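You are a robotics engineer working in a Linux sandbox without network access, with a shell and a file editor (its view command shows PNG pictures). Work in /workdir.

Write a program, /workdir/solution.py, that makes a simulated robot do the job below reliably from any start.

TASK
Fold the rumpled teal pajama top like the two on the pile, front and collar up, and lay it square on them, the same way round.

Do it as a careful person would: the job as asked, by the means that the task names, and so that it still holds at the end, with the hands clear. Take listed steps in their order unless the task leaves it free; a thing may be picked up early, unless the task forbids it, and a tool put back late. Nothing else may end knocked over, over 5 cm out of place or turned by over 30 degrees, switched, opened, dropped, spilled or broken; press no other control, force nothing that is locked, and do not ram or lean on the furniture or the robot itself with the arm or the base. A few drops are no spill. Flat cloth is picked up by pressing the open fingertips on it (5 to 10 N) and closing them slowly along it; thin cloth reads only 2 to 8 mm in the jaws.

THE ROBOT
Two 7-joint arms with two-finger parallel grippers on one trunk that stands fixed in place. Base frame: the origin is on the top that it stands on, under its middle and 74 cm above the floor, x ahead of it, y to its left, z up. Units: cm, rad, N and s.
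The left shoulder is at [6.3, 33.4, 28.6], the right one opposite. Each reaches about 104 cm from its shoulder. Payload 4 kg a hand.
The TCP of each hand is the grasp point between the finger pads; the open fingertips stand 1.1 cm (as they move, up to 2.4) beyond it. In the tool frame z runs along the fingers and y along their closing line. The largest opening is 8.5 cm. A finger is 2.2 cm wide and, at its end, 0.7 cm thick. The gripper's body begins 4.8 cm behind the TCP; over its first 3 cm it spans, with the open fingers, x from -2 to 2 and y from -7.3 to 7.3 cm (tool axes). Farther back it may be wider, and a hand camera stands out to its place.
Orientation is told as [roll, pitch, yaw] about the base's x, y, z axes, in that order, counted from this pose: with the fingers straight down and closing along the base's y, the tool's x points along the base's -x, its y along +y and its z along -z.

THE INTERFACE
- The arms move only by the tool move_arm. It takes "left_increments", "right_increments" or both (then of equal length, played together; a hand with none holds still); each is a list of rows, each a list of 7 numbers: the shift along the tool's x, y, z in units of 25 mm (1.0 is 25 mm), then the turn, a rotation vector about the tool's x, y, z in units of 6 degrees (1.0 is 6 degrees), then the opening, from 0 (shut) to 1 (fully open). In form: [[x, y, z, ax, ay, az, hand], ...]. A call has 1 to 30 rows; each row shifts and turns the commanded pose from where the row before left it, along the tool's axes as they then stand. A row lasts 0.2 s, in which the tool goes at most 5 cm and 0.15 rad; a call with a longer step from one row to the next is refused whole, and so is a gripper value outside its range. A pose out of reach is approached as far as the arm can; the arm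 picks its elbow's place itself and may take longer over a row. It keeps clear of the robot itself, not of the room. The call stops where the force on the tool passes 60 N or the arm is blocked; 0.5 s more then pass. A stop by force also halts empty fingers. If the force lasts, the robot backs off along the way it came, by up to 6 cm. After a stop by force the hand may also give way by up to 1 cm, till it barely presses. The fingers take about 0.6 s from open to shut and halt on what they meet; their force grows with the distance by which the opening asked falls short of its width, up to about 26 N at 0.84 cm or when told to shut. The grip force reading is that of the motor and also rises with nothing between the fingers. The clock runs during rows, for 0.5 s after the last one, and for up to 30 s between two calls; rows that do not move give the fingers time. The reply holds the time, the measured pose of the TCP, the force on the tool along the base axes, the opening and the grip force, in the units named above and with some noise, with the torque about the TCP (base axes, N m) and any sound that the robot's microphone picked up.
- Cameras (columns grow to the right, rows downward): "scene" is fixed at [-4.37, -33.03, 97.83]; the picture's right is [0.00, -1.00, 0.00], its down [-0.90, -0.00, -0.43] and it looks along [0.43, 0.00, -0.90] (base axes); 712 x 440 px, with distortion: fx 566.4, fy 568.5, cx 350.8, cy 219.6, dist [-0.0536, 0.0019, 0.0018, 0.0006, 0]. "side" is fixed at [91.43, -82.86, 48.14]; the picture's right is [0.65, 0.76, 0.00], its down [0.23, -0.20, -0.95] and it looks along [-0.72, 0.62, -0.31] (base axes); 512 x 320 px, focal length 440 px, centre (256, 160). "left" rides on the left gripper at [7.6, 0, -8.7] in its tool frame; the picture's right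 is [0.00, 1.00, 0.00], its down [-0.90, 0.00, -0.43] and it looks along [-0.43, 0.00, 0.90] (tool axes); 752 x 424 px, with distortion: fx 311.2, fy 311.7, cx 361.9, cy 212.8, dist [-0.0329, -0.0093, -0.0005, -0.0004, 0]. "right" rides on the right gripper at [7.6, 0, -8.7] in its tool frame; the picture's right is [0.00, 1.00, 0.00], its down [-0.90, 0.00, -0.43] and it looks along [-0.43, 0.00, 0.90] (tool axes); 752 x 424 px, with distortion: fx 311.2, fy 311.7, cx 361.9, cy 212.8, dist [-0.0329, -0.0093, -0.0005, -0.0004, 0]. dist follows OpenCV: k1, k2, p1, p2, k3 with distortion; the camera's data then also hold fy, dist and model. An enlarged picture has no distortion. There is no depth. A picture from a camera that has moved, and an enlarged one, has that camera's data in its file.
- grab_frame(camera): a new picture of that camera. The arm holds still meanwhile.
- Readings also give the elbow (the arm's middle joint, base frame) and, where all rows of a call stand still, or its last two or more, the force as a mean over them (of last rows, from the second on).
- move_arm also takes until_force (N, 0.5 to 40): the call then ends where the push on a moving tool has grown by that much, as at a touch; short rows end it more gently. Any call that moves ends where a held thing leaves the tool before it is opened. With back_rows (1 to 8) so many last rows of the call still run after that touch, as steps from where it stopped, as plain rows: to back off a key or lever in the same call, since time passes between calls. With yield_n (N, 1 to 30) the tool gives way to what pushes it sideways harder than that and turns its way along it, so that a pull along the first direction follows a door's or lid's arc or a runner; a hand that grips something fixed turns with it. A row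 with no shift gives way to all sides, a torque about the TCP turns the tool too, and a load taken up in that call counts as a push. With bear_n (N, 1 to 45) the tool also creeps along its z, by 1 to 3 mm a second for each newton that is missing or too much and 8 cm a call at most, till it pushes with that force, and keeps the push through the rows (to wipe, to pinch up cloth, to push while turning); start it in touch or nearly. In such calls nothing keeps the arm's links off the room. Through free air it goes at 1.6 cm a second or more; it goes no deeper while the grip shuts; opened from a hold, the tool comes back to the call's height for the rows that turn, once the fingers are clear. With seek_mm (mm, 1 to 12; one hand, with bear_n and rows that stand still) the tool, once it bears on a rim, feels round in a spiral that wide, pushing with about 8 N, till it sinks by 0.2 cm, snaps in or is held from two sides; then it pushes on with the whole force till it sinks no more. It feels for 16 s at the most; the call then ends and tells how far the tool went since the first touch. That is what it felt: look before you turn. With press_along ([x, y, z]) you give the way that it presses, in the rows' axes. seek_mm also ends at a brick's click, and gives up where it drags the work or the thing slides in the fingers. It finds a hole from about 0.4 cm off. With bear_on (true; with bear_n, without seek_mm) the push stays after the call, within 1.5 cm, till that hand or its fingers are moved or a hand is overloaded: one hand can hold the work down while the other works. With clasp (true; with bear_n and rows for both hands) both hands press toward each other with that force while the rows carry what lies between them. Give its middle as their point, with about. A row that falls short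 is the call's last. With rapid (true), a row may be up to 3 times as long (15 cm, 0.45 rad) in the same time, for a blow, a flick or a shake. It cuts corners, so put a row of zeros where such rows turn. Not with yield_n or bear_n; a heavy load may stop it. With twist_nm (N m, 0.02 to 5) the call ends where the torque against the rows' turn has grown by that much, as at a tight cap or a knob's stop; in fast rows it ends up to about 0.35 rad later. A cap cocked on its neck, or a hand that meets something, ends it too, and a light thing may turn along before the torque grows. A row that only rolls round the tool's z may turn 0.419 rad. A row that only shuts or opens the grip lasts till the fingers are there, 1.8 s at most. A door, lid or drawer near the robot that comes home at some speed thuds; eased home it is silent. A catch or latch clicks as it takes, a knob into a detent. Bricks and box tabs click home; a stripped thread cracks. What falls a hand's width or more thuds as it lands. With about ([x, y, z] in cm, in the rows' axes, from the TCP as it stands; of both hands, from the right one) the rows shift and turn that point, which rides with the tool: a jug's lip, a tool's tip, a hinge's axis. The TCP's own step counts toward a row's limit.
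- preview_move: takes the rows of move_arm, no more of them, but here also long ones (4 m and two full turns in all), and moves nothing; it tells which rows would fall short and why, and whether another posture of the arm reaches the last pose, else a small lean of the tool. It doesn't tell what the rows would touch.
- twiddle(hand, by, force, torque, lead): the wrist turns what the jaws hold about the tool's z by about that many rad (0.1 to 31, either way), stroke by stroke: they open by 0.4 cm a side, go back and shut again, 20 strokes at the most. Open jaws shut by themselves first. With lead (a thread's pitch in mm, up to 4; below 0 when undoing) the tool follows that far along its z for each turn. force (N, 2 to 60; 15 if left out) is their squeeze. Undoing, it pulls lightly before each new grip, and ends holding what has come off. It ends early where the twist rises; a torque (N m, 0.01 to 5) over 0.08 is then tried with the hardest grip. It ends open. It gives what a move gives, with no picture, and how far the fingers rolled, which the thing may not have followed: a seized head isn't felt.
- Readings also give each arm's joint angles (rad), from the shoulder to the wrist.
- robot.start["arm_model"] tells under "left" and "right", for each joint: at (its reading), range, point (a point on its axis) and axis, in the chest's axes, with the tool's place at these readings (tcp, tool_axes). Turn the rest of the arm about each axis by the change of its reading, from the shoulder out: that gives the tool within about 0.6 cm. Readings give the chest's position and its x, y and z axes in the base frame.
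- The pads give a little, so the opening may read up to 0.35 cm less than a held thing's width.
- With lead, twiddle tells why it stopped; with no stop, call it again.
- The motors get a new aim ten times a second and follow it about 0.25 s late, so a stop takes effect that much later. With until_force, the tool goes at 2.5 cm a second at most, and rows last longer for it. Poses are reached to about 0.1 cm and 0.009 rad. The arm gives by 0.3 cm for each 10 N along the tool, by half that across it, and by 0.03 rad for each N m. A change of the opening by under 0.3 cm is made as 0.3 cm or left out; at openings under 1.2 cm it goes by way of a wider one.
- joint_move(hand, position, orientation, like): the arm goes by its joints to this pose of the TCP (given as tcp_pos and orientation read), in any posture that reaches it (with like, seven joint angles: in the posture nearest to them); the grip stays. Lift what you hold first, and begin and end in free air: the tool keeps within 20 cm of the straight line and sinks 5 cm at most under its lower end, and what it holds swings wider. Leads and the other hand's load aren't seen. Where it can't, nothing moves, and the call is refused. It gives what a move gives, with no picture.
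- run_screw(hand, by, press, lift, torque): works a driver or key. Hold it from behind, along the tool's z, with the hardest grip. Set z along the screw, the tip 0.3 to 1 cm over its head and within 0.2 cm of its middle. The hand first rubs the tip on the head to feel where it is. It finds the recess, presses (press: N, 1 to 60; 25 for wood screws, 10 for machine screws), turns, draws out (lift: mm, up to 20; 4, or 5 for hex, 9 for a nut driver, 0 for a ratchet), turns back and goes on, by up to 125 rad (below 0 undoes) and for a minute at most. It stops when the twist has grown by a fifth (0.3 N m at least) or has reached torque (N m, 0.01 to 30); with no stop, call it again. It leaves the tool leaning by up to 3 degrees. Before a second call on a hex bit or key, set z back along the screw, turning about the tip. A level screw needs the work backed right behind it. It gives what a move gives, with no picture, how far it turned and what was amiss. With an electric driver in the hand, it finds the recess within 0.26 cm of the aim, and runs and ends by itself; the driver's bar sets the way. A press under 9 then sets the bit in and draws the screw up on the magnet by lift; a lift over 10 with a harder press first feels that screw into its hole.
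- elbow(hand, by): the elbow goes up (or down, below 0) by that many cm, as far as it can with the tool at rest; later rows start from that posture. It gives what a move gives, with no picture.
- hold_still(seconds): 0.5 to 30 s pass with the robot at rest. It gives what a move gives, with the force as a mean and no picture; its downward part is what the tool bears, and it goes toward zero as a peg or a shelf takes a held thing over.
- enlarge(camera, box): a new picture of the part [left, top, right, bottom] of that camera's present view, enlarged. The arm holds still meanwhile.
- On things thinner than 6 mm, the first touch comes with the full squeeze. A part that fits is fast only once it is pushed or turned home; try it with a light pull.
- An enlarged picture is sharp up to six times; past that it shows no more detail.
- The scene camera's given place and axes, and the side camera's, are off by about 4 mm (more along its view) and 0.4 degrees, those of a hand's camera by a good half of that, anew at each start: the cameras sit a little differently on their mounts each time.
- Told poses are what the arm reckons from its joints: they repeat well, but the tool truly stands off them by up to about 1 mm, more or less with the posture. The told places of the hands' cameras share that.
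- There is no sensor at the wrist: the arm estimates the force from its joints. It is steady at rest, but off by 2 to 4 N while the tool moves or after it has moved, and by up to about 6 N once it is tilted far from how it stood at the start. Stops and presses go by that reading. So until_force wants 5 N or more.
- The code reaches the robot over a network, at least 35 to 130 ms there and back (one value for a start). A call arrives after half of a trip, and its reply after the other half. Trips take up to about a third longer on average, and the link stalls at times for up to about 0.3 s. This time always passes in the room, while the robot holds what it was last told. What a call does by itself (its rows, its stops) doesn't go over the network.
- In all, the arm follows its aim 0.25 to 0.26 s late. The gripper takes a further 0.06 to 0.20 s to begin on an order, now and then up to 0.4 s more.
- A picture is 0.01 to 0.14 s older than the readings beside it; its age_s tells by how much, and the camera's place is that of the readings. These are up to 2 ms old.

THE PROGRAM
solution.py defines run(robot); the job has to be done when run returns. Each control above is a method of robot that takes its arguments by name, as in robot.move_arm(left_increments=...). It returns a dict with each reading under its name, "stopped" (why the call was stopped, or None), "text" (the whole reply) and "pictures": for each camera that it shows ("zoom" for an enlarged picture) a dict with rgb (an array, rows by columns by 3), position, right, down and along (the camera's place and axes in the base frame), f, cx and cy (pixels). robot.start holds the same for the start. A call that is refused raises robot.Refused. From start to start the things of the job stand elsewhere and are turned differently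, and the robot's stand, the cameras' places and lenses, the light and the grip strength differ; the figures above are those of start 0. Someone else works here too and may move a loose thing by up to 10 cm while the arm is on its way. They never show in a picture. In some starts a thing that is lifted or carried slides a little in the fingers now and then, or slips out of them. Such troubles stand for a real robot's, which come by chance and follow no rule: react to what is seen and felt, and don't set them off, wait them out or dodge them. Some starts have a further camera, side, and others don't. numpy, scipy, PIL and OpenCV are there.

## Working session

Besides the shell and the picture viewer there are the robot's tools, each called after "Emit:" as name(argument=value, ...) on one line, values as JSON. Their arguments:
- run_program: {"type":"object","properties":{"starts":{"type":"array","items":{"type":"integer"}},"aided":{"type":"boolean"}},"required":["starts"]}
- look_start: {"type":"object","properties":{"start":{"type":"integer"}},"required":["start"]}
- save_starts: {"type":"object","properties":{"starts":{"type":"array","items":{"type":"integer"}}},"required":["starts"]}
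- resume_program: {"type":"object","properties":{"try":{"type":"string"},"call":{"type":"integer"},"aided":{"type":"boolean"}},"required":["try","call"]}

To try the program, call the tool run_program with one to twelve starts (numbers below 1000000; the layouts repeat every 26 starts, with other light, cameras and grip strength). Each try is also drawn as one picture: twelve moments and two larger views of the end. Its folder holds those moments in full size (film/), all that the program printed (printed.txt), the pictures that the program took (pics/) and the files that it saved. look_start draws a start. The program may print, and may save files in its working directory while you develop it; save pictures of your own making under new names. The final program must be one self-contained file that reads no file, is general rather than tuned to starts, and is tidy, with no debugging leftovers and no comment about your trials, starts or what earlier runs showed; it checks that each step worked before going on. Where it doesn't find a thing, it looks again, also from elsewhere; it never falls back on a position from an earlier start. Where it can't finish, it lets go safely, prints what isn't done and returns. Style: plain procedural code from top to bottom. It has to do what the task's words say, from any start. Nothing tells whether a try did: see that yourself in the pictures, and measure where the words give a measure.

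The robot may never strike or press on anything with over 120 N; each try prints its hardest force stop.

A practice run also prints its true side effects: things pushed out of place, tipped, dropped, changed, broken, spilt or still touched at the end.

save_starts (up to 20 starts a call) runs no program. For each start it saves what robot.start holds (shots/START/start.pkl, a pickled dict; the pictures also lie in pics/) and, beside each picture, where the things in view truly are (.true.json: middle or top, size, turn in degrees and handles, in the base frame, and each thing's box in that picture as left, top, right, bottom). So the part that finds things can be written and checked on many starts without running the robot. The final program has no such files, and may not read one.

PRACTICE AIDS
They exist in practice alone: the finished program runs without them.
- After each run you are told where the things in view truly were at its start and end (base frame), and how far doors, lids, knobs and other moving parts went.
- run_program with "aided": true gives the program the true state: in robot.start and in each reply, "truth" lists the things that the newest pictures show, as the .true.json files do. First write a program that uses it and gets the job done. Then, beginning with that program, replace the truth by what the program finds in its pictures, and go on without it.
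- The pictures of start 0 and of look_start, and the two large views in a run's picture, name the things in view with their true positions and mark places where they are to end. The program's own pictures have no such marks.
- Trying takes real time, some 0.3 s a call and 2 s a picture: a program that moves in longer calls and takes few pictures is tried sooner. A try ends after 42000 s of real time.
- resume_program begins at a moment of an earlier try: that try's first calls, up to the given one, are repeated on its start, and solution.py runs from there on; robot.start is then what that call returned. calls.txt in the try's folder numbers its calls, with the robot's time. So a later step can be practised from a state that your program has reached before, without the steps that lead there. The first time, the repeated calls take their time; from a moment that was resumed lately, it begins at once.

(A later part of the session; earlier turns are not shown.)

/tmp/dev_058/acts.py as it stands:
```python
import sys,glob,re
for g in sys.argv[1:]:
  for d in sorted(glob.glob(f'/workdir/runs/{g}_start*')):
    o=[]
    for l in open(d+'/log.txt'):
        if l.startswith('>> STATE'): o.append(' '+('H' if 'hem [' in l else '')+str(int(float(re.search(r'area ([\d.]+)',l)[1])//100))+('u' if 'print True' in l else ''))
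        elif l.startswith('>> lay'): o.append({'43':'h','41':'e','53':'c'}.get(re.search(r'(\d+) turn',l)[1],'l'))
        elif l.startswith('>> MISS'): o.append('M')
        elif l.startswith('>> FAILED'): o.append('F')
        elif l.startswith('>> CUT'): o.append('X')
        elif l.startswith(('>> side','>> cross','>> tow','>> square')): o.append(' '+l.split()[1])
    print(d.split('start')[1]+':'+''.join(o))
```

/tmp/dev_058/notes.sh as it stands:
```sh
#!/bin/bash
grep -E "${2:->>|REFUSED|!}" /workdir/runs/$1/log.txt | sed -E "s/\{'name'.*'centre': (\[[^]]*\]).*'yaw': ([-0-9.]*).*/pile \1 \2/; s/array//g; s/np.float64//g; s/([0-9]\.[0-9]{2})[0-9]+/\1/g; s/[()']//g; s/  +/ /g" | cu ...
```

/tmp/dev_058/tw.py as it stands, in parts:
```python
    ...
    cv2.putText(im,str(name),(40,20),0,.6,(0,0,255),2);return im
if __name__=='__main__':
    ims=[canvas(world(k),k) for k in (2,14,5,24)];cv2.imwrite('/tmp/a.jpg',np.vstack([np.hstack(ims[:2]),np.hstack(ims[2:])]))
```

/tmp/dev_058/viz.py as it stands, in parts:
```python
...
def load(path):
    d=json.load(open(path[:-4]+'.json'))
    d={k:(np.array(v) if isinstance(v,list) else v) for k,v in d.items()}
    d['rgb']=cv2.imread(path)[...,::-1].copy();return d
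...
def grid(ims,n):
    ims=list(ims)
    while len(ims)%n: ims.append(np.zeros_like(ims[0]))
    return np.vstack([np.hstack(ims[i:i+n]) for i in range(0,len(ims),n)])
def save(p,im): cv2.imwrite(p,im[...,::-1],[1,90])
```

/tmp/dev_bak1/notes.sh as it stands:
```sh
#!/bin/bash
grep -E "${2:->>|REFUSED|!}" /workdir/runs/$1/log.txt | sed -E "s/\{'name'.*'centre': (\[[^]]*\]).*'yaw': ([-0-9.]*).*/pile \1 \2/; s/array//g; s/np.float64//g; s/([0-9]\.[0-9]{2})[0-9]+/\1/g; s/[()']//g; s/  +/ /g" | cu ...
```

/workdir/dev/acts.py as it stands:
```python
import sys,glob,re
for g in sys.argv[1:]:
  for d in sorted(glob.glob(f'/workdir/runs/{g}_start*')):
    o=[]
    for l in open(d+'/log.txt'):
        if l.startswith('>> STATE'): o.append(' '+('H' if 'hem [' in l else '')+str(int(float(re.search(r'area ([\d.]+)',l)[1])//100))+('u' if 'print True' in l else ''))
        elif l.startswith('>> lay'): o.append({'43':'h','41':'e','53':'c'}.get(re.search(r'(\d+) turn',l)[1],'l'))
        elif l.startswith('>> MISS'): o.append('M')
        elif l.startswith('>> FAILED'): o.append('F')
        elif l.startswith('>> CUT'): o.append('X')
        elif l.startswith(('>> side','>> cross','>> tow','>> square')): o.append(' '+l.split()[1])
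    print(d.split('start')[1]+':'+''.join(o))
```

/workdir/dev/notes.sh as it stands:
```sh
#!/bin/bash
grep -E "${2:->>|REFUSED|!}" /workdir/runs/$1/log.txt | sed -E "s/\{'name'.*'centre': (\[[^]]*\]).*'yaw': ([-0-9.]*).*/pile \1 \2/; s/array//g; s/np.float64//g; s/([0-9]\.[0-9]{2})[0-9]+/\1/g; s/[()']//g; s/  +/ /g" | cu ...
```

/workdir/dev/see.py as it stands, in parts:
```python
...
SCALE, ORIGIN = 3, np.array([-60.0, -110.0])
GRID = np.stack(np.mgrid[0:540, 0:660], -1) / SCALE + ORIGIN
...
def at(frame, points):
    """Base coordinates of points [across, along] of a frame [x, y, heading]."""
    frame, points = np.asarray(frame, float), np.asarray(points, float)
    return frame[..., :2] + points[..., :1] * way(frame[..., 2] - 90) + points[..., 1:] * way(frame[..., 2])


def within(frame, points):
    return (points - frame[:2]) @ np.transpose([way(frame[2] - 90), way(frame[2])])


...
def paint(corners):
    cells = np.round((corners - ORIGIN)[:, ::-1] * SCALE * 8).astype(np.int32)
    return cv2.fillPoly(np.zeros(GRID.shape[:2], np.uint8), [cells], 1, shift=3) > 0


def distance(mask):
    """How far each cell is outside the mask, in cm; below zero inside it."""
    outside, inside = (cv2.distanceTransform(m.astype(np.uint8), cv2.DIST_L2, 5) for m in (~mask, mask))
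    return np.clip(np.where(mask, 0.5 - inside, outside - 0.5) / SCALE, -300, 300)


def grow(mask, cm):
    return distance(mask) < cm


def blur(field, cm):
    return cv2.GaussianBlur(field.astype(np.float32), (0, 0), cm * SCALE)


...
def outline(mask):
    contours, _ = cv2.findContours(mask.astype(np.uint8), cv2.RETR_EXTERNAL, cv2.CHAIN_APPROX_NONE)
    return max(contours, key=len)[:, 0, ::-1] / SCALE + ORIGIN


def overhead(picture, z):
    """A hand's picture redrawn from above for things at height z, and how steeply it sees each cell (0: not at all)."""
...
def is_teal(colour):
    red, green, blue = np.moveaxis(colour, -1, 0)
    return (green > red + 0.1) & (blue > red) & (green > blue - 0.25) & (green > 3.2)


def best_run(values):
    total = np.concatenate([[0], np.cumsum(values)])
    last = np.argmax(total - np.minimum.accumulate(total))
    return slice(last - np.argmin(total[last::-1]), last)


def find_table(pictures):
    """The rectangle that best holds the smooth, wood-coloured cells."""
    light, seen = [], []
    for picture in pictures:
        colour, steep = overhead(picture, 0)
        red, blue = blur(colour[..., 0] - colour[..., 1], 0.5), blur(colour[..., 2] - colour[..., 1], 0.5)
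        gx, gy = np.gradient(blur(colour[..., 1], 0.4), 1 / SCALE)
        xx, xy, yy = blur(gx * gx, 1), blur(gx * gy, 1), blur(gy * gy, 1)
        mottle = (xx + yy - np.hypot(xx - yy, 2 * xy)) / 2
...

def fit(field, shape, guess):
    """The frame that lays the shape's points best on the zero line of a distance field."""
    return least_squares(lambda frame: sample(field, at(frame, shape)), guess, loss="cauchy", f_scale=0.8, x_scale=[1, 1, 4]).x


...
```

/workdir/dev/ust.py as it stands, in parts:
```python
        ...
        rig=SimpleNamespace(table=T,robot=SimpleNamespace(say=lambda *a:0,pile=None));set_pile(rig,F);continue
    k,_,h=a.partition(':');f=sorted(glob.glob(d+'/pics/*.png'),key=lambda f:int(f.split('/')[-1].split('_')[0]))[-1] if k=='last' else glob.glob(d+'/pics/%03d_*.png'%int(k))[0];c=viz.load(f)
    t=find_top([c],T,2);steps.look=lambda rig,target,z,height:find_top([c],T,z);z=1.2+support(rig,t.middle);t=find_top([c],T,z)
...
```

Emit:
run_program(starts=[106,118,123,132], aided=true)

```text
start 106: the program ran to its end; ended at 1412 s after 422 calls; force stops 0; side effects: none; picture: runs/061_start106/film.png
truly, at the start (base frame, cm): teal pajama top middle [29.5, -18.0, 2.2], its own corners (two of the hem, then the upper outer ends) [[34.8, -19.8, 0.3], [28.8, -18.2, 0.2], [31.4, -11.3, 0.1], [24.8, -29.4, 0.2]], the middle of its top edge [23.8, -17.4, 0.2], 22% lying open; folded pajama top middle [45.3, 1.0, 3.1], turned 46.0 degrees; folded pajama top middle [44.7, 1.4, 1.0], turned 44.0 degrees
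truly, at the end (base frame, cm): teal pajama top middle [21.1, -7.7, 1.6], its own corners (two of the hem, then the upper outer ends) [[23.0, -12.9, 0.6], [17.5, -14.0, 0.8], [16.2, -16.6, 0.1], [22.9, -6.6, 1.0]], the middle of its top edge [24.5, -18.3, 0.6], 27% lying open; folded pajama top middle [45.3, 1.0, 3.1], turned 46.0 degrees; folded pajama top middle [44.7, 1.4, 1.0], turned 44.0 degrees
Not done: the top does not lie neatly folded on the pile

start 118: the program ran to its end; ended at 1252 s after 375 calls; force stops 0; side effects: none; picture: runs/061_start118/film.png
truly, at the start (base frame, cm): teal pajama top middle [32.1, -13.3, 2.2], its own corners (two of the hem, then the upper outer ends) [[37.5, -14.4, 0.3], [31.4, -13.5, 0.2], [33.1, -6.3, 0.1], [28.9, -25.2, 0.2]], the middle of its top edge [26.3, -13.4, 0.2], 22% lying open; folded pajama top middle [52.4, 1.0, 3.1], turned 46.0 degrees; folded pajama top middle [51.8, 1.4, 1.0], turned 44.0 degrees
truly, at the end (base frame, cm): teal pajama top middle [53.7, 0.5, 5.4], its own corners (two of the hem, then the upper outer ends) [[44.5, 3.3, 4.6], [51.2, 9.0, 4.9], [49.7, 5.9, 5.1], [53.8, 4.9, 5.4]], the middle of its top edge [45.2, 8.8, 4.3], 29% lying open; folded pajama top middle [52.4, 1.0, 3.1], turned 46.0 degrees; folded pajama top middle [51.8, 1.4, 1.0], turned 44.0 degrees
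The top lies folded on the pile.

start 123: the program ran to its end; ended at 240 s after 97 calls; force stops 0; side effects: pajama top on the floor; picture: runs/061_start123/film.png
truly, at the start (base frame, cm): teal pajama top middle [34.6, -14.2, 2.2], its own corners (two of the hem, then the upper outer ends) [[39.8, -16.3, 0.3], [33.9, -14.3, 0.2], [36.9, -7.6, 0.1], [29.3, -25.3, 0.2]], the middle of its top edge [28.9, -13.3, 0.2], 22% lying open; folded pajama top middle [52.4, 1.0, 3.1], turned 46.0 degrees; folded pajama top middle [51.8, 1.4, 1.0], turned 44.0 degrees
truly, at the end (base frame, cm): teal pajama top middle [24.8, 56.2, -72.3], its own corners (two of the hem, then the upper outer ends) [[19.5, 41.0, -71.2], [32.2, 60.7, -70.7], [20.8, 75.4, -71.0], [36.6, 40.6, -73.3]], the middle of its top edge [26.8, 60.8, -71.8], 33% lying open
Not done: the top could not be spread out, so it is not folded

start 132: the program ran to its end; ended at 740 s after 222 calls; force stops 0; side effects: none; picture: runs/061_start132/film.png
truly, at the start (base frame, cm): teal pajama top middle [29.5, -18.0, 2.2], its own corners (two of the hem, then the upper outer ends) [[34.8, -19.8, 0.3], [28.8, -18.2, 0.2], [31.4, -11.3, 0.1], [24.8, -29.4, 0.2]], the middle of its top edge [23.8, -17.4, 0.2], 22% lying open; folded pajama top middle [45.3, 1.0, 3.1], turned 46.0 degrees; folded pajama top middle [44.7, 1.4, 1.0], turned 44.0 degrees
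truly, at the end (base frame, cm): teal pajama top middle [46.0, 1.3, 5.3], its own corners (two of the hem, then the upper outer ends) [[41.2, 2.5, 5.3], [45.0, 9.3, 5.2], [45.8, 6.4, 5.0], [35.4, 1.2, 4.9]], the middle of its top edge [38.8, 11.2, 3.9], 31% lying open; folded pajama top middle [45.3, 1.0, 3.1], turned 46.0 degrees; folded pajama top middle [44.7, 1.4, 1.0], turned 44.0 degrees
The top lies folded on the pile.
```

```bash
cd /workdir/dev; python3 acts.py 061; bash notes.sh 061_start123; python3 seq.py 5 300 55 061_123
```

```text
106: 3c 4c 5eF 5e H10h H13uh H14 side side cross 3c 4c 6e 8hMF 8hMF 8e 8e H10hMF H10h H13uh H12 H12 side side cross
118: 3c 4c 6e 9e H10h H13uhX 8e H10h H13uh H14 side side crossMF cross 4c 4c 5e 10e H11uh H14 side side crossMF cross tow tow
123: 3c 0cMF 0cMF 0cMF
132: 3c 3c 5e 7c 6e 8hMF 8h 11e H10h H13 side side cross tow tow
>> pile [52. -0.67] [ 52.5 0.93 136.8 ] pile [52.4, 1.0, 3.1] 46.0
>> STATE mid [ 35.11 -14.8 ] 0.5 area 305.0 hem None
>> chest None hem None
>> lay {left: [ 31.06 , -23.73]} [ 15. 62.8 -65.5 57. ] [0] 53 turn [53.34]
>> STATE mid [27.11 51.8 ] 0.5 area 68.11 hem None
>> chest None hem None
>> lay {left: [29.83, 46.60 ]} [ 31.8 44.2 -103. 57. ] [0] 53 turn [-56.04]
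>> MISS [0.0]
>> FAILED PINCH
>> STATE mid [26.56 53.98] 0.5 area 68.44 hem None
>> chest None hem None
>> lay {left: [24.22, 58.93]} [ 31.8 44.2 -103. 57. ] [0] 53 turn [36.84]
>> MISS [0.0]
>> FAILED PINCH
>> STATE mid [26.2 55.27] 0.5 area 69.44 hem None
>> chest None hem None
>> lay {left: [28.93, 50.03 ]} [ 31.8 44.2 -103. 57. ] [0] 53 turn [-52.46]
>> MISS [0.0]
>> FAILED PINCH
```

View /tmp/a.jpg

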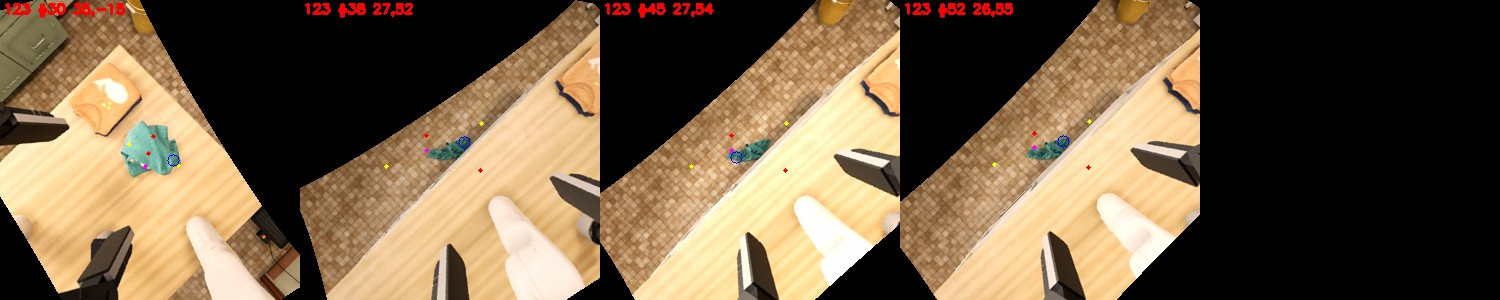

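View /workdir/runs/061_start123/film.png

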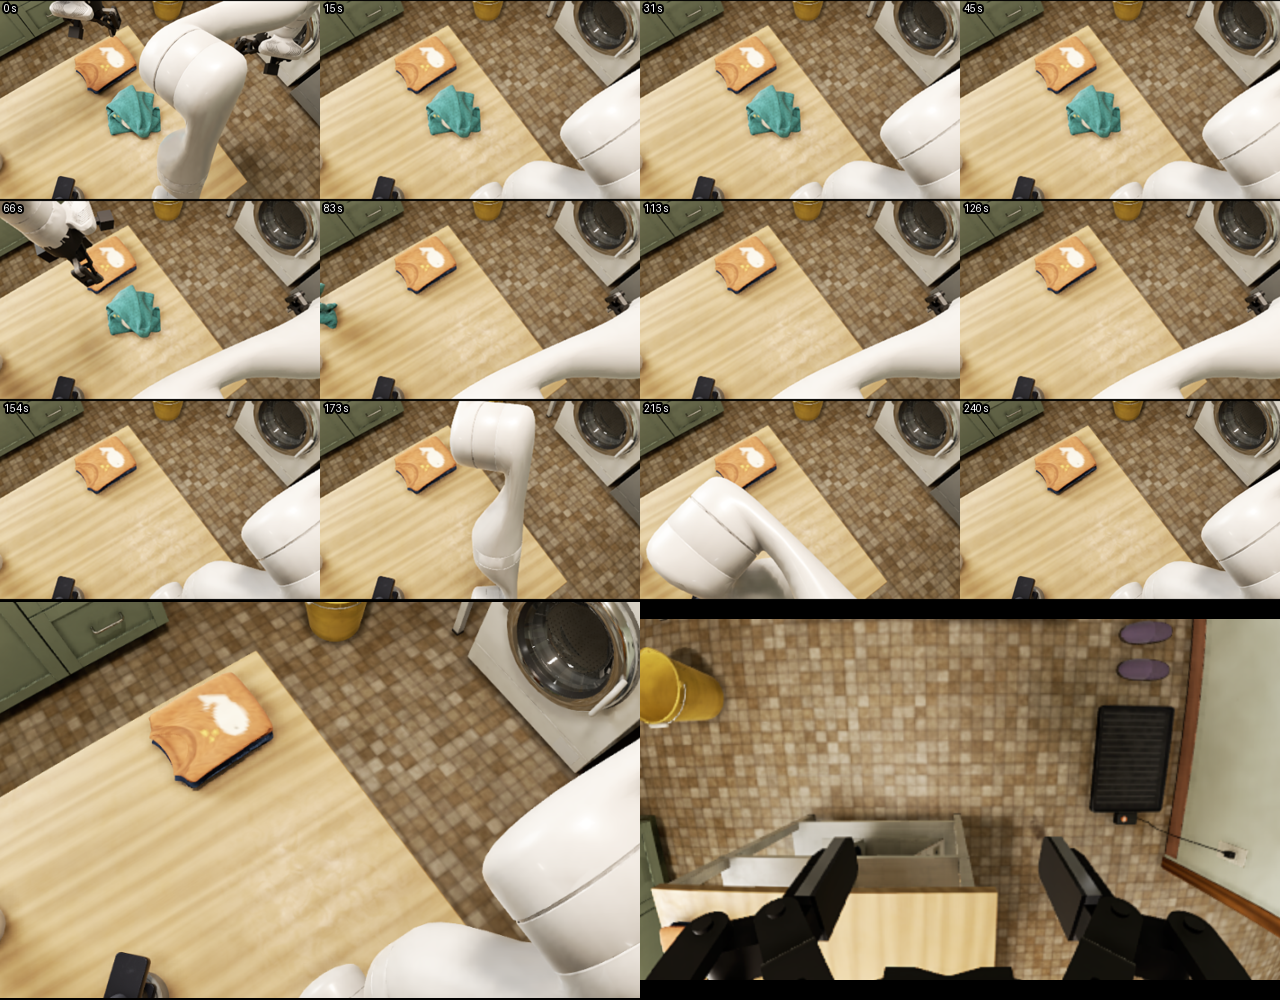

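```bash
cd /workdir/dev; cat viz.py tw.py; ls /workdir/runs/061_start123 /workdir/runs/061_start123/pics | head -80; cat > t33.py <<'E'
import sys,glob,viz
from steps import *
def surv(d,hi=28):
    fs=[f for f in sorted(glob.glob(d+'/pics/*.png')) if ('left' in f or 'right' in f) and 0<int(f.split('/')[-1].split('_')[0])<hi]
    return fs
if __name__=='__main__':
    import pickle
    d='/workdir/runs/'+sys.argv[1].replace('_','_start')
    P=[pickle.load(open(f,'rb'))[0] for f in sorted(glob.glob(d+'/p0*'))[:6]]
    T=find_table(P);ims=[]
    for p in P:
        c,s=overhead(p,0);im=np.clip(np.exp(c)-4,0,255).astype('u1');im[s<=.55]//=3
        cv2.polylines(im,[((outline(T)-ORIGIN)*SCALE)[:,::-1].astype('i4')],True,(255,0,0),2);ims.append(im[::-1,::-1])
    viz.save('/tmp/a.jpg',viz.grid(ims,3))
E
python3 t33.py 061_123
```

```text
import numpy as np, cv2, json, pickle
def load(path):
    d=json.load(open(path[:-4]+'.json'))
    d={k:(np.array(v) if isinstance(v,list) else v) for k,v in d.items()}
    d['rgb']=cv2.imread(path)[...,::-1].copy();return d
def project(c,P):
    D=np.asarray(P,float)-c['position']
    z=D@c['along'];zz=np.maximum(z,1e-3);x=D@c['right']/zz;y=D@c['down']/zz
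    r2=x*x+y*y;ok=(z>1)&(r2<2.6)
    if 'dist' in c:
        k1,k2,p1,p2,k3=c['dist'];s=1+k1*r2+k2*r2**2+k3*r2**3
        x,y=x*s+2*p1*x*y+p2*(r2+2*x*x),y*s+p1*(r2+2*y*y)+2*p2*x*y
    u=c['f']*x+c['cx'];v=c.get('fy',c['f'])*y+c['cy']
    return np.where(ok,u,-9),np.where(ok,v,-9)
def top(c,x0=-30,x1=110,y0=-95,y1=95,s=3,z=0):
    X,Y=np.meshgrid(np.arange(x1,x0,-1/s),np.arange(y1,y0,-1/s),indexing='ij')
    u,v=project(c,np.stack([X,Y,0*X+z],-1))
    return cv2.remap(c['rgb'],u.astype('f4'),v.astype('f4'),cv2.INTER_LINEAR)
def grid(ims,n):
    ims=list(ims)
    while len(ims)%n: ims.append(np.zeros_like(ims[0]))
    return np.vstack([np.hstack(ims[i:i+n]) for i in range(0,len(ims),n)])
def save(p,im): cv2.imwrite(p,im[...,::-1],[1,90])
import pickle
from steps import *
W=pickle.load(open('worlds.pkl','rb'))
def world(k):
    T,F=W[k];rig=SimpleNamespace(table=T,avoided=[],used=[],released=[],missed=[],misses=0);set_pile(rig,F);return rig
S=4
def px(p): p=np.asarray(p);return np.round(np.stack([(80-p[...,1])*S,(85-p[...,0])*S],-1)).astype(np.int32)
def canvas(rig,name):
    im=np.full((125*S,160*S,3),90,'u1');cv2.fillPoly(im,[px(outline(rig.table))],(190,215,235))
    for x in range(-40,90,20): cv2.line(im,px([x,80]),px([x,-80]),(150,150,150));cv2.putText(im,str(x),px([x,80]),0,.4,(0,0,0))
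    for y in range(-80,90,20): cv2.line(im,px([85,y]),px([-40,y]),(150,150,150));cv2.putText(im,str(y),px([-38,y]),0,.4,(0,0,0))
    cv2.fillPoly(im,[px(at(rig.pile,box(*FOLDED)))],(60,140,255));cv2.line(im,px(rig.pile[:2]),px(at(rig.pile,[0,11])),(0,0,0),2)
    for f in FEET: cv2.circle(im,px(f),5*S,(40,40,40),-1)
    cv2.putText(im,str(name),(40,20),0,.6,(0,0,255),2);return im
if __name__=='__main__':
    ims=[canvas(world(k),k) for k in (2,14,5,24)];cv2.imwrite('/tmp/a.jpg',np.vstack([np.hstack(ims[:2]),np.hstack(ims[2:])]))
/workdir/runs/061_start123:
calls.txt
film
film.png
log.txt
p01_left.pkl
p02_left.pkl
p03_left.pkl
p04_right.pkl
p05_right.pkl
p06_right.pkl
p07_right.pkl
p08_left.pkl
p09_left.pkl
p10_left.pkl
p11_left.pkl
p12_left.pkl
p13_left.pkl
p14_left.pkl
p15_left.pkl
p16_right.pkl
p17_right.pkl
p18_right.pkl
p19_left.pkl
p20_left.pkl
p21_right.pkl
p22_right.pkl
pics
printed.txt
solution.py

/workdir/runs/061_start123/pics:
000_left.json
000_left.png
000_right.json
000_right.png
000_scene.json
000_scene.png
000_side.json
000_side.png
007_left.json
007_left.png
011_left.json
011_left.png
015_left.json
015_left.png
020_right.json
020_right.png
024_right.json
024_right.png
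027_right.json
027_right.png
034_right.json
034_right.png
040_left.json
040_left.png
051_left.json
051_left.png
060_left.json
060_left.png
069_left.json
069_left.png
078_left.json
078_left.png
084_left.json
084_left.png
087_left.json
087_left.png
091_left.json
091_left.png
095_right.json
095_right.png
099_right.json
099_right.png
102_right.json
102_right.png
109_left.json
109_left.png
113_left.json
113_left.png
```

View /tmp/a.jpg

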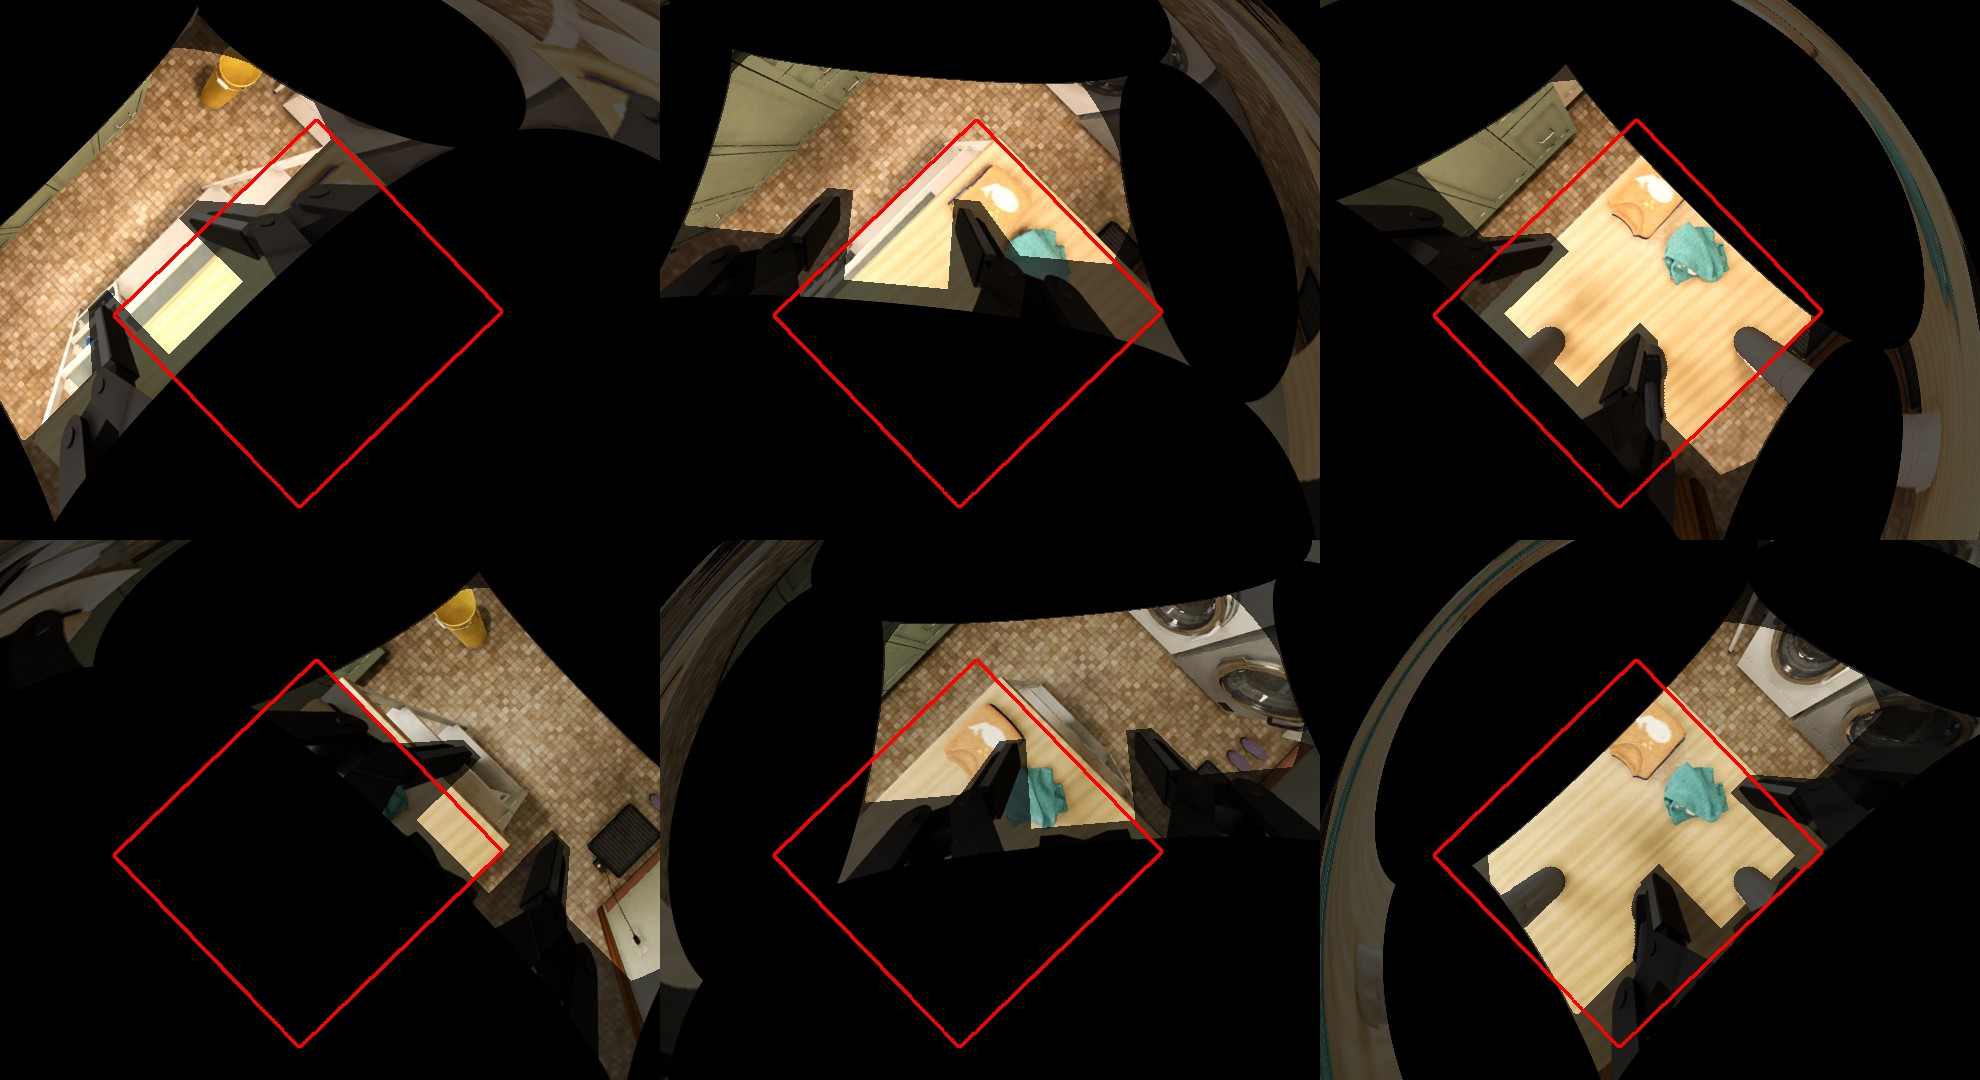

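```bash
cd /workdir/dev; cp see.py /tmp/see_061.py; cat > /tmp/e.py <<'E'
s=open('see.py').read()
a=s.index('def find_table(');b=s.index('def fit(field')
new='''def best_rectangle(votes):
    """The rectangle of cells with the most votes in it."""
    votes, best = np.clip(2 * votes.sum(0)[::3, ::3], -1, 1.5).ravel(), None
    for heading in range(90):
        frame = np.array([0, 0, heading])
        cells = np.histogram2d(*within(frame, GRID[::3, ::3].reshape(-1, 2)).T, 340, [[-170, 170]] * 2, weights=votes)[0]
        along = slice(170, 200)
        for _ in range(3):
            across = best_run(cells[:, along].sum(1))
            along = best_run(cells[across].sum(0))
        if best is None or cells[across, along].sum() > best[0]:
            a, b = [across.start - 170, across.stop - 170], [along.start - 170, along.stop - 170]
            best = cells[across, along].sum(), at(frame, [[a[i], b[j]] for i, j in ((0, 0), (1, 0), (1, 1), (0, 1))])
    return paint(best[1])


def find_table(pictures):
    """The rectangle that best holds the smooth, wood-coloured cells.

    From beyond an edge the table's side can pass for more of its top, so such a view counts for little."""
    light, seen = [], []
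    for picture in pictures:
        colour, steep = overhead(picture, 0)
        red, blue = blur(colour[..., 0] - colour[..., 1], 0.5), blur(colour[..., 2] - colour[..., 1], 0.5)
        gx, gy = np.gradient(blur(colour[..., 1], 0.4), 1 / SCALE)
        xx, xy, yy = blur(gx * gx, 1), blur(gx * gy, 1), blur(gy * gy, 1)
        mottle = (xx + yy - np.hypot(xx - yy, 2 * xy)) / 2
        glare = colour[..., 1] > 5.5
        wood = (mottle < 0.028**2) & (red > -0.02) & (red < 0.45) & ((blue < -0.06) | glare) & (blue > -0.8) & (steep > 0.55)
        light.append(np.where(wood, colour[..., 1], 0))
        cloth = grow(blur(is_teal(colour) & (red < -0.25), 2) > 0.6, 4)
        seen.append((steep > 0.55) & ~cloth)
    light = np.array(light)
    votes = np.where(light > np.percentile(light[light > 0], 70) - 0.42, 1.5, -1) * seen
    outward = np.dstack(np.gradient(distance(best_rectangle(votes))))
    from_beyond = [np.sum((picture["position"][:2] - GRID) * outward, -1) > 0 for picture in pictures]
    return grow(best_rectangle(votes * np.where(from_beyond, 0.07, 1)), 0.5)


'''
open('see.py','w').write(s[:a]+new+s[b:])
E
python3 /tmp/e.py
cat > t34.py <<'E'
import sys,glob,viz,pickle,os,importlib.util
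from multiprocessing import Pool
from steps import *
sp=importlib.util.spec_from_file_location('old','/tmp/see_061.py');old=importlib.util.module_from_spec(sp);sp.loader.exec_module(old)
def pics(d):
    fs=[f for f in sorted(glob.glob(d+'/pics/*.png'),key=lambda f:int(f.split('/')[-1].split('_')[0])) if ('left' in f or 'right' in f) and '/000_' not in f][:6]
    if [f[-8:-4] for f in fs]!=['left']*3+['ight']*3: return None
    return [viz.load(f) for f in fs]
def rect(T): 
    return cv2.minAreaRect(outline(T).astype('f4'))
def job(d):
    P=pics(d)
    if P is None: return None
    a,b=old.find_table(P),find_table(P)
    return d,a,b
if __name__=='__main__':
    ds={}
    for d in sorted(glob.glob('/workdir/runs/0[3-6]*')):
        if len(glob.glob(d+'/pics/*.png'))>10: ds[int(d.split('start')[1])]=d
    cv2.setNumThreads(1)
    R=[r for r in Pool(2).map(job,[ds[k] for k in sorted(ds,key=lambda k:(k%26,k))]) if r]
    pickle.dump(R,open('/tmp/tables.pkl','wb'))
    for d,a,b in R:
        n=int(d.split('start')[1]);print(n%26,d[14:],'shrunk %.1f grown %.1f'%(distance(b)[a].max(),distance(a)[b].max()),np.round([*rect(b)[0],*rect(b)[1],rect(b)[2]]))
E
time OMP_NUM_THREADS=1 OPENBLAS_NUM_THREADS=1 python3 t34.py
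```

```text
0 043_start104 shrunk 0.8 grown -0.2 [ 32.  27. 140.  78.  90.]
0 057_start130 shrunk -0.2 grown -0.2 [ 31.  28. 142.  79.  90.]
1 043_start105 shrunk -0.2 grown -0.2 [ 28. -13.  79. 137.  44.]
1 057_start131 shrunk 1.0 grown 0.2 [ 28. -14.  79. 136.  45.]
2 053_start80 shrunk 3.4 grown 2.4 [ 5.  2. 79. 94. 46.]
2 061_start106 shrunk 0.6 grown 0.6 [ 7.  2. 79. 86. 44.]
2 061_start132 shrunk 2.4 grown 0.6 [ 7.  1. 78. 88. 45.]
3 053_start81 shrunk 1.5 grown 0.8 [ 25. -17.  78. 138.  45.]
3 057_start133 shrunk -0.2 grown -0.2 [ 24. -17.  78. 137.  45.]
4 043_start108 shrunk -0.2 grown -0.2 [ 18.   0.  79. 112.  90.]
4 057_start134 shrunk -0.2 grown -0.2 [ 18.  -0. 113.  79.  -0.]
5 053_start83 shrunk 1.5 grown 0.6 [ 16.  -1.  79. 101.  45.]
5 058_start135 shrunk 0.8 grown -0.2 [ 16.  -1.  80. 104.  45.]
6 053_start84 shrunk 2.5 grown 2.5 [ 15. -32. 138.  78.  89.]
6 058_start136 shrunk -0.2 grown -0.2 [ 16. -33.  78. 139.  -0.]
9 053_start87 shrunk -0.2 grown -0.2 [ 31.  27. 139.  79.  90.]
10 058_start140 shrunk 1.8 grown -0.2 [ 26.  32. 138.  77.  90.]
11 058_start141 shrunk 0.2 grown 0.8 [ 29. -15.  78. 136.  44.]
12 056_start116 shrunk -0.2 grown -0.2 [ 18.  -0. 113.  79.  -0.]
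14 053_start92 shrunk 2.6 grown 0.8 [11.  4. 79. 93. 45.]
14 061_start118 shrunk 1.7 grown 0.8 [12.  3. 80. 94. 45.]
14 058_start144 shrunk 1.7 grown 0.3 [13.  3. 79. 89. 44.]
15 043_start119 shrunk -0.2 grown -0.2 [ 20.  13. 138.  79.  45.]
15 058_start145 shrunk 1.5 grown 0.8 [ 20.  13. 136.  78.  46.]
16 053_start94 shrunk 2.5 grown 1.2 [ 26.  32. 139.  78.  89.]
17 053_start95 shrunk 1.6 grown 1.5 [ 27.  12. 141.  79.  46.]
19 053_start97 shrunk 1.7 grown 0.8 [12.  2. 79. 96. 45.]
19 061_start123 shrunk 9.9 grown -0.2 [12.  4. 79. 94. 44.]
20 056_start124 shrunk -0.2 grown -0.2 [ 17.   0.  79. 111.  90.]
23 053_start101 shrunk -0.2 grown -0.2 [ 12.  -0. 103.  78.   1.]
23 056_start127 shrunk 0.8 grown -0.2 [ 13.  -1.  78. 103.  90.]
23 058_start153 shrunk 1.2 grown -0.2 [ 13.   0.  79. 103.  90.]
24 053_start102 shrunk -0.2 grown -0.2 [ 2. -2. 73. 81. 89.]
24 056_start128 shrunk 0.8 grown 0.5 [ 2. -2. 75. 83. 88.]
24 058_start154 shrunk 3.2 grown 2.2 [ 2.  1. 79. 83. 88.]
25 053_start103 shrunk 2.6 grown 0.8 [ 18.  -4. 113.  78.  46.]
25 056_start129 shrunk 1.2 grown 0.2 [ 18.  -3. 116.  79.  45.]
25 058_start155 shrunk -0.2 grown -0.2 [ 18.  -4. 115.  79.  45.]
real	0m18.830s
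user	0m34.907s
sys	0m1.045s
```

```bash
cd /workdir/dev; bash notes.sh 061_start106 | cut -c1-210 | grep -v '^>> chest'; python3 seq.py 8 245 38 061_106
```

```text
>> pile [46.67 -0.67] [ 45.37 1.23 136.4 ] pile [45.3, 1.0, 3.1] 46.0
>> STATE mid [ 30.12 -18.88] 0.5 area 324.11 hem None
>> lay {left: [ 26.58, -28.33]} [ 10.8 -15.2 64.5 57. ] [0] 53 turn [-0.73]
>> STATE mid [18.98 2.7 ] 0.5 area 458.44 hem None
>> lay {right: [17.48, 16.29]} [ 10.8 15.4 -64.5 57. ] [0] 53 turn [3.58]
>> STATE mid [19.89 -4.59] 0.5 area 519.44 hem None
>> lay {left: [11.08, 14.75], right: [ 28.47, -21.30]} [ 7.2 2.8 -30. 45. ] [-21.26, 21.26] 41 turn [-59.65 -53.08]
REFUSED joint_move it found no way there; nothing moved
REFUSED joint_move it found no way there; nothing moved
REFUSED joint_move it found no way there; nothing moved
REFUSED joint_move it found no way there; nothing moved
REFUSED joint_move it found no way there; nothing moved
REFUSED joint_move it found no way there; nothing moved
REFUSED joint_move it found no way there; nothing moved
 ! left hand out of reach, approached as far as the arm can: row 1 row 1: the arm would meet the other arm; short by 4.3 cm and 0.05 rad
>> FAILED PINCH
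REFUSED joint_move it found no way there; nothing moved
REFUSED joint_move it found no way there; nothing moved
REFUSED joint_move it found no way there; nothing moved
>> STATE mid [19.94 -4.74] 0.5 area 525.67 hem None
>> lay {left: [10.99, 14.91], right: [ 28.65, -21.71]} [ 12.6 3.4 -38.5 37. ] [-21.58, 21.58] 41 turn [-75.73 -66. ]
>> STATE mid [23.56 -0.65] 0.5 area 1052.0 hem [ 38.2 -7.52 -208.54] misfit 0.29 2.90 reach -25.16 21.6 cramped 0.0 0.0 print False flat False False
>> hem option left, right 1 3.85 20.14 [ 22.8 -13.4 100. 42. ]
>> hem option right, left 1 0.0 21.25 [ 6. -5. -40. 47.]
>> lay {right: [ 31.87, -19.56 ], left: [44.87, 4.33]} [ 6. -5. -40. 47.] [-13.87, 13.87] 43 turn [168.54 168.54]
>> STATE mid [ 21.44 -15.91] 0.5 area 1389.78 hem [ 3.41 -3.81 -33.57] misfit 0.15 1.43 reach -18.5 19.41 cramped 4.99 0.0 print True flat True False
>> hem option left, right -1 0.96 21.24 [ 6. -5. -40. 47.]
>> hem option right, left -1 3.24 20.07 [ 22.8 -13.4 100. 42. ]
>> lay {left: [10.76, 7.62], right: [ -3.85, -15.31]} [ 6. -5. -40. 47.] [13.87, -13.87] 43 turn [173.57 173.57]
REFUSED joint_move it found no way there; nothing moved
REFUSED joint_move it found no way there; nothing moved
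>> STATE mid [ 20.68 -16.73] 0.5 area 1460.89 hem [ 2.78 -3.43 -35.43] misfit 0.13 1.88 reach -19.32 24.31 cramped 4.07 0.0 print False flat True True
>> side 1 14.1 2.2 19.54 29.49 -20.0
>> FOLDED mid [ 23. -13.79] 0.6 [1] [ 3.85 -4.31 -36.22] [-0.02 -0.19 -0.04 0.14 0.06] [ 0.09 -0.08 0.07]
REFUSED joint_move it found no way there; nothing moved
>> FOLDED mid [ 20.04 -18.11] 0.6 [1] [ 1. -8.04 -38.01] [0.95 0.78 0.58 0.53 0.43] [ 0.07 -0.1 0.02]
>> side -1 13.3 2.2 20.14 29.49 20.0
>> FOLDED mid [ 17.22 -20.93] 0.6 [1, -1] [ 0.79 -8.03 -37.88] [ 0.8 0.48 0.34 -0.01 0.02] [ 0.48 0.41 0.32 0.25 -0.05]
>> cross 12
>> pile [45.37 1.23] [ 45.57 0.93 136.8 ] pile [45.3, 1.0, 3.1] 46.0
>> STACK mid [ 11.52 -18.34] 1.2 [ 11.03 -18.23 134.29] [19.28 20.46] out 0.21 on pile [-37.61 12.06] -2.51 collar 1.25
>> flaw 0.98 [19.64 20.72] 0.11
>> STATE mid [ 11.62 -18.4 ] 0.5 area 381.22 hem None
>> lay {left: [ 22.46, -18.74]} [ 10.8 -15.8 64.5 57. ] [0] 53 turn [62.43]
>> STATE mid [17.27 -6.24] 0.5 area 426.56 hem None
>> lay {left: [26.66, 2.37]} [ 10.8 -15.8 64.5 57. ] [0] 53 turn [1.47]
>> STATE mid [21.11 4.13] 0.5 area 693.22 hem None
>> lay {right: [ 11.52, -18.19], left: [37.31, 17.46]} [ 7.8 3.4 -30. 45. ] [-22.25, 22.25] 41 turn [-16.07 36.69]
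>> STATE mid [15.6 -0.47] 0.5 area 822.44 hem None
>> hem option left, right -1 1.46 20.32 [ 33. -29. 138.5 42. ]
>> hem option right, left -1 0.16 19.58 [ 22.2 -13.4 98.5 42. ]
>> lay {right: [-3.55, -9.57], left: [ 24.23, -16.53]} [ 22.2 -13.4 98.5 42. ] [13.87, -13.87] 43 turn [184.25 184.25]
>> MISS [0.0, 0.19]
>> FAILED PINCH
>> STATE mid [15.62 -0.55] 0.5 area 810.0 hem None
>> hem option left, right -1 1.56 20.31 [ 33. -29. 138.5 42. ]
>> hem option right, left -1 0.11 19.59 [ 22.2 -13.4 98.5 42. ]
>> lay {right: [-3.44, -9.82], left: [ 24.46, -15.72]} [ 22.2 -13.4 98.5 42. ] [13.87, -13.87] 43 turn [182.89 182.89]
>> MISS [0.0, 0.19]
>> FAILED PINCH
>> STATE mid [15.65 -0.27] 0.5 area 801.56 hem None
>> lay {right: [ -3.41, -14.25], left: [29.58, 16.60]} [ 7.8 3.4 -30. 45. ] [-22.25, 22.25] 41 turn [30.61 40.75]
>> STATE mid [18.93 -3.31] 0.5 area 876.33 hem None
>> lay {right: [ 26.57, -20.60], left: [18.48, 22.86]} [ 7.8 3.4 -30. 45. ] [-22.25, 22.25] 41 turn [-50.3 -16.47]
>> STATE mid [19.96 -4.06] 0.5 area 1024.11 hem [ 35.33 -9.77 158.81] misfit 0.29 2.30 reach -21.89 26.51 cramped 0.0 0.0 print False flat False False
>> hem option left, right 1 4.01 19.67 [ 22.2 -13.4 98.5 42. ]
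>> hem option right, left 1 0.0 20.02 [ 33. -29. 138.5 42. ]
>> lay {right: [ 30.50, -22.48 ], left: [40.14, 2.95]} [ 33. -29. 138.5 42. ] [-13.87, 13.87] 43 turn [-20.31 -20.31]
>> MISS [0.26, 0.0]
>> FAILED PINCH
>> STATE mid [20.18 -4.27] 0.5 area 1010.33 hem [ 35.43 -10.27 -202.05] misfit 0.43 2.22 reach -22.03 26.33 cramped 0.0 0.0 print False flat False False
>> hem option left, right 1 4.01 19.68 [ 22.2 -13.4 98.5 42. ]
>> hem option right, left 1 0.0 20.02 [ 33. -29. 138.5 42. ]
>> lay {right: [ 30.23, -22.83], left: [39.61, 2.71]} [ 33. -29. 138.5 42. ] [-13.87, 13.87] 43 turn [-19.45 -19.45]
>> STATE mid [ 17.76 -16.64] 0.5 area 1321.44 hem [ 33.8 -29.76 140.75] misfit 0.18 0.19 reach -19.59 21.03 cramped 0.0 0.0 print True flat True False
>> hem option left, right -1 4.34 20.07 [ 33. -29. 138.5 42. ]
>> hem option right, left -1 1.43 19.43 [ 22.2 -13.4 98.5 42. ]
>> lay {right: [ 24.96, -40.11], left: [ 42.70, -19.48]} [ 22.2 -13.4 98.5 42. ] [13.87, -13.87] 43 turn [137.75 137.75]
>> STATE mid [19.59 5.74] 0.5 area 1272.33 hem [ 21.64 -15.49 96.69] misfit 0.45 0.99 reach -18.62 17.8 cramped 0.0 0.0 print False flat True True
>> STATE mid [19.79 5.72] 0.5 area 1274.0 hem [ 22.02 -15.13 97.79] misfit 0.40 0.51 reach -18.51 18.98 cramped 0.0 0.0 print False flat True True
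>> side 1 14.0 2.2 16.0 29.77 0.0
>> FOLDED mid [15.73 4.96] 0.6 [1] [ 22.86 -14.83 98.43] [-3.42 -2.64 -1.08 -0.45 -0.71] [-0. -0.16 0.25]
>> side -1 13.3 2.2 16.8 33.0 0.0
>> FOLDED mid [19.96 5.51] 0.6 [1, -1] [ 21.53 -14.76 94.11] [-1.53 -1.24 -0.45 -0.08 -0.04] [-0.76 -0.68 -0.33 -0.04 -0.08]
>> cross 0
REFUSED joint_move it found no way there; nothing moved
>> pile [45.57 0.93] [ 45.57 0.93 136.8 ] pile [45.3, 1.0, 3.1] 46.0
>> STACK mid [21.52 -8.05] 1.2 [ 21.78 -8. 276.69] [18.33 21.58] out 2.4 on pile [-22.79 11.22] 139.89 collar 1.5
>> flaw 1.6 [18.88 24.05] 0.15
```

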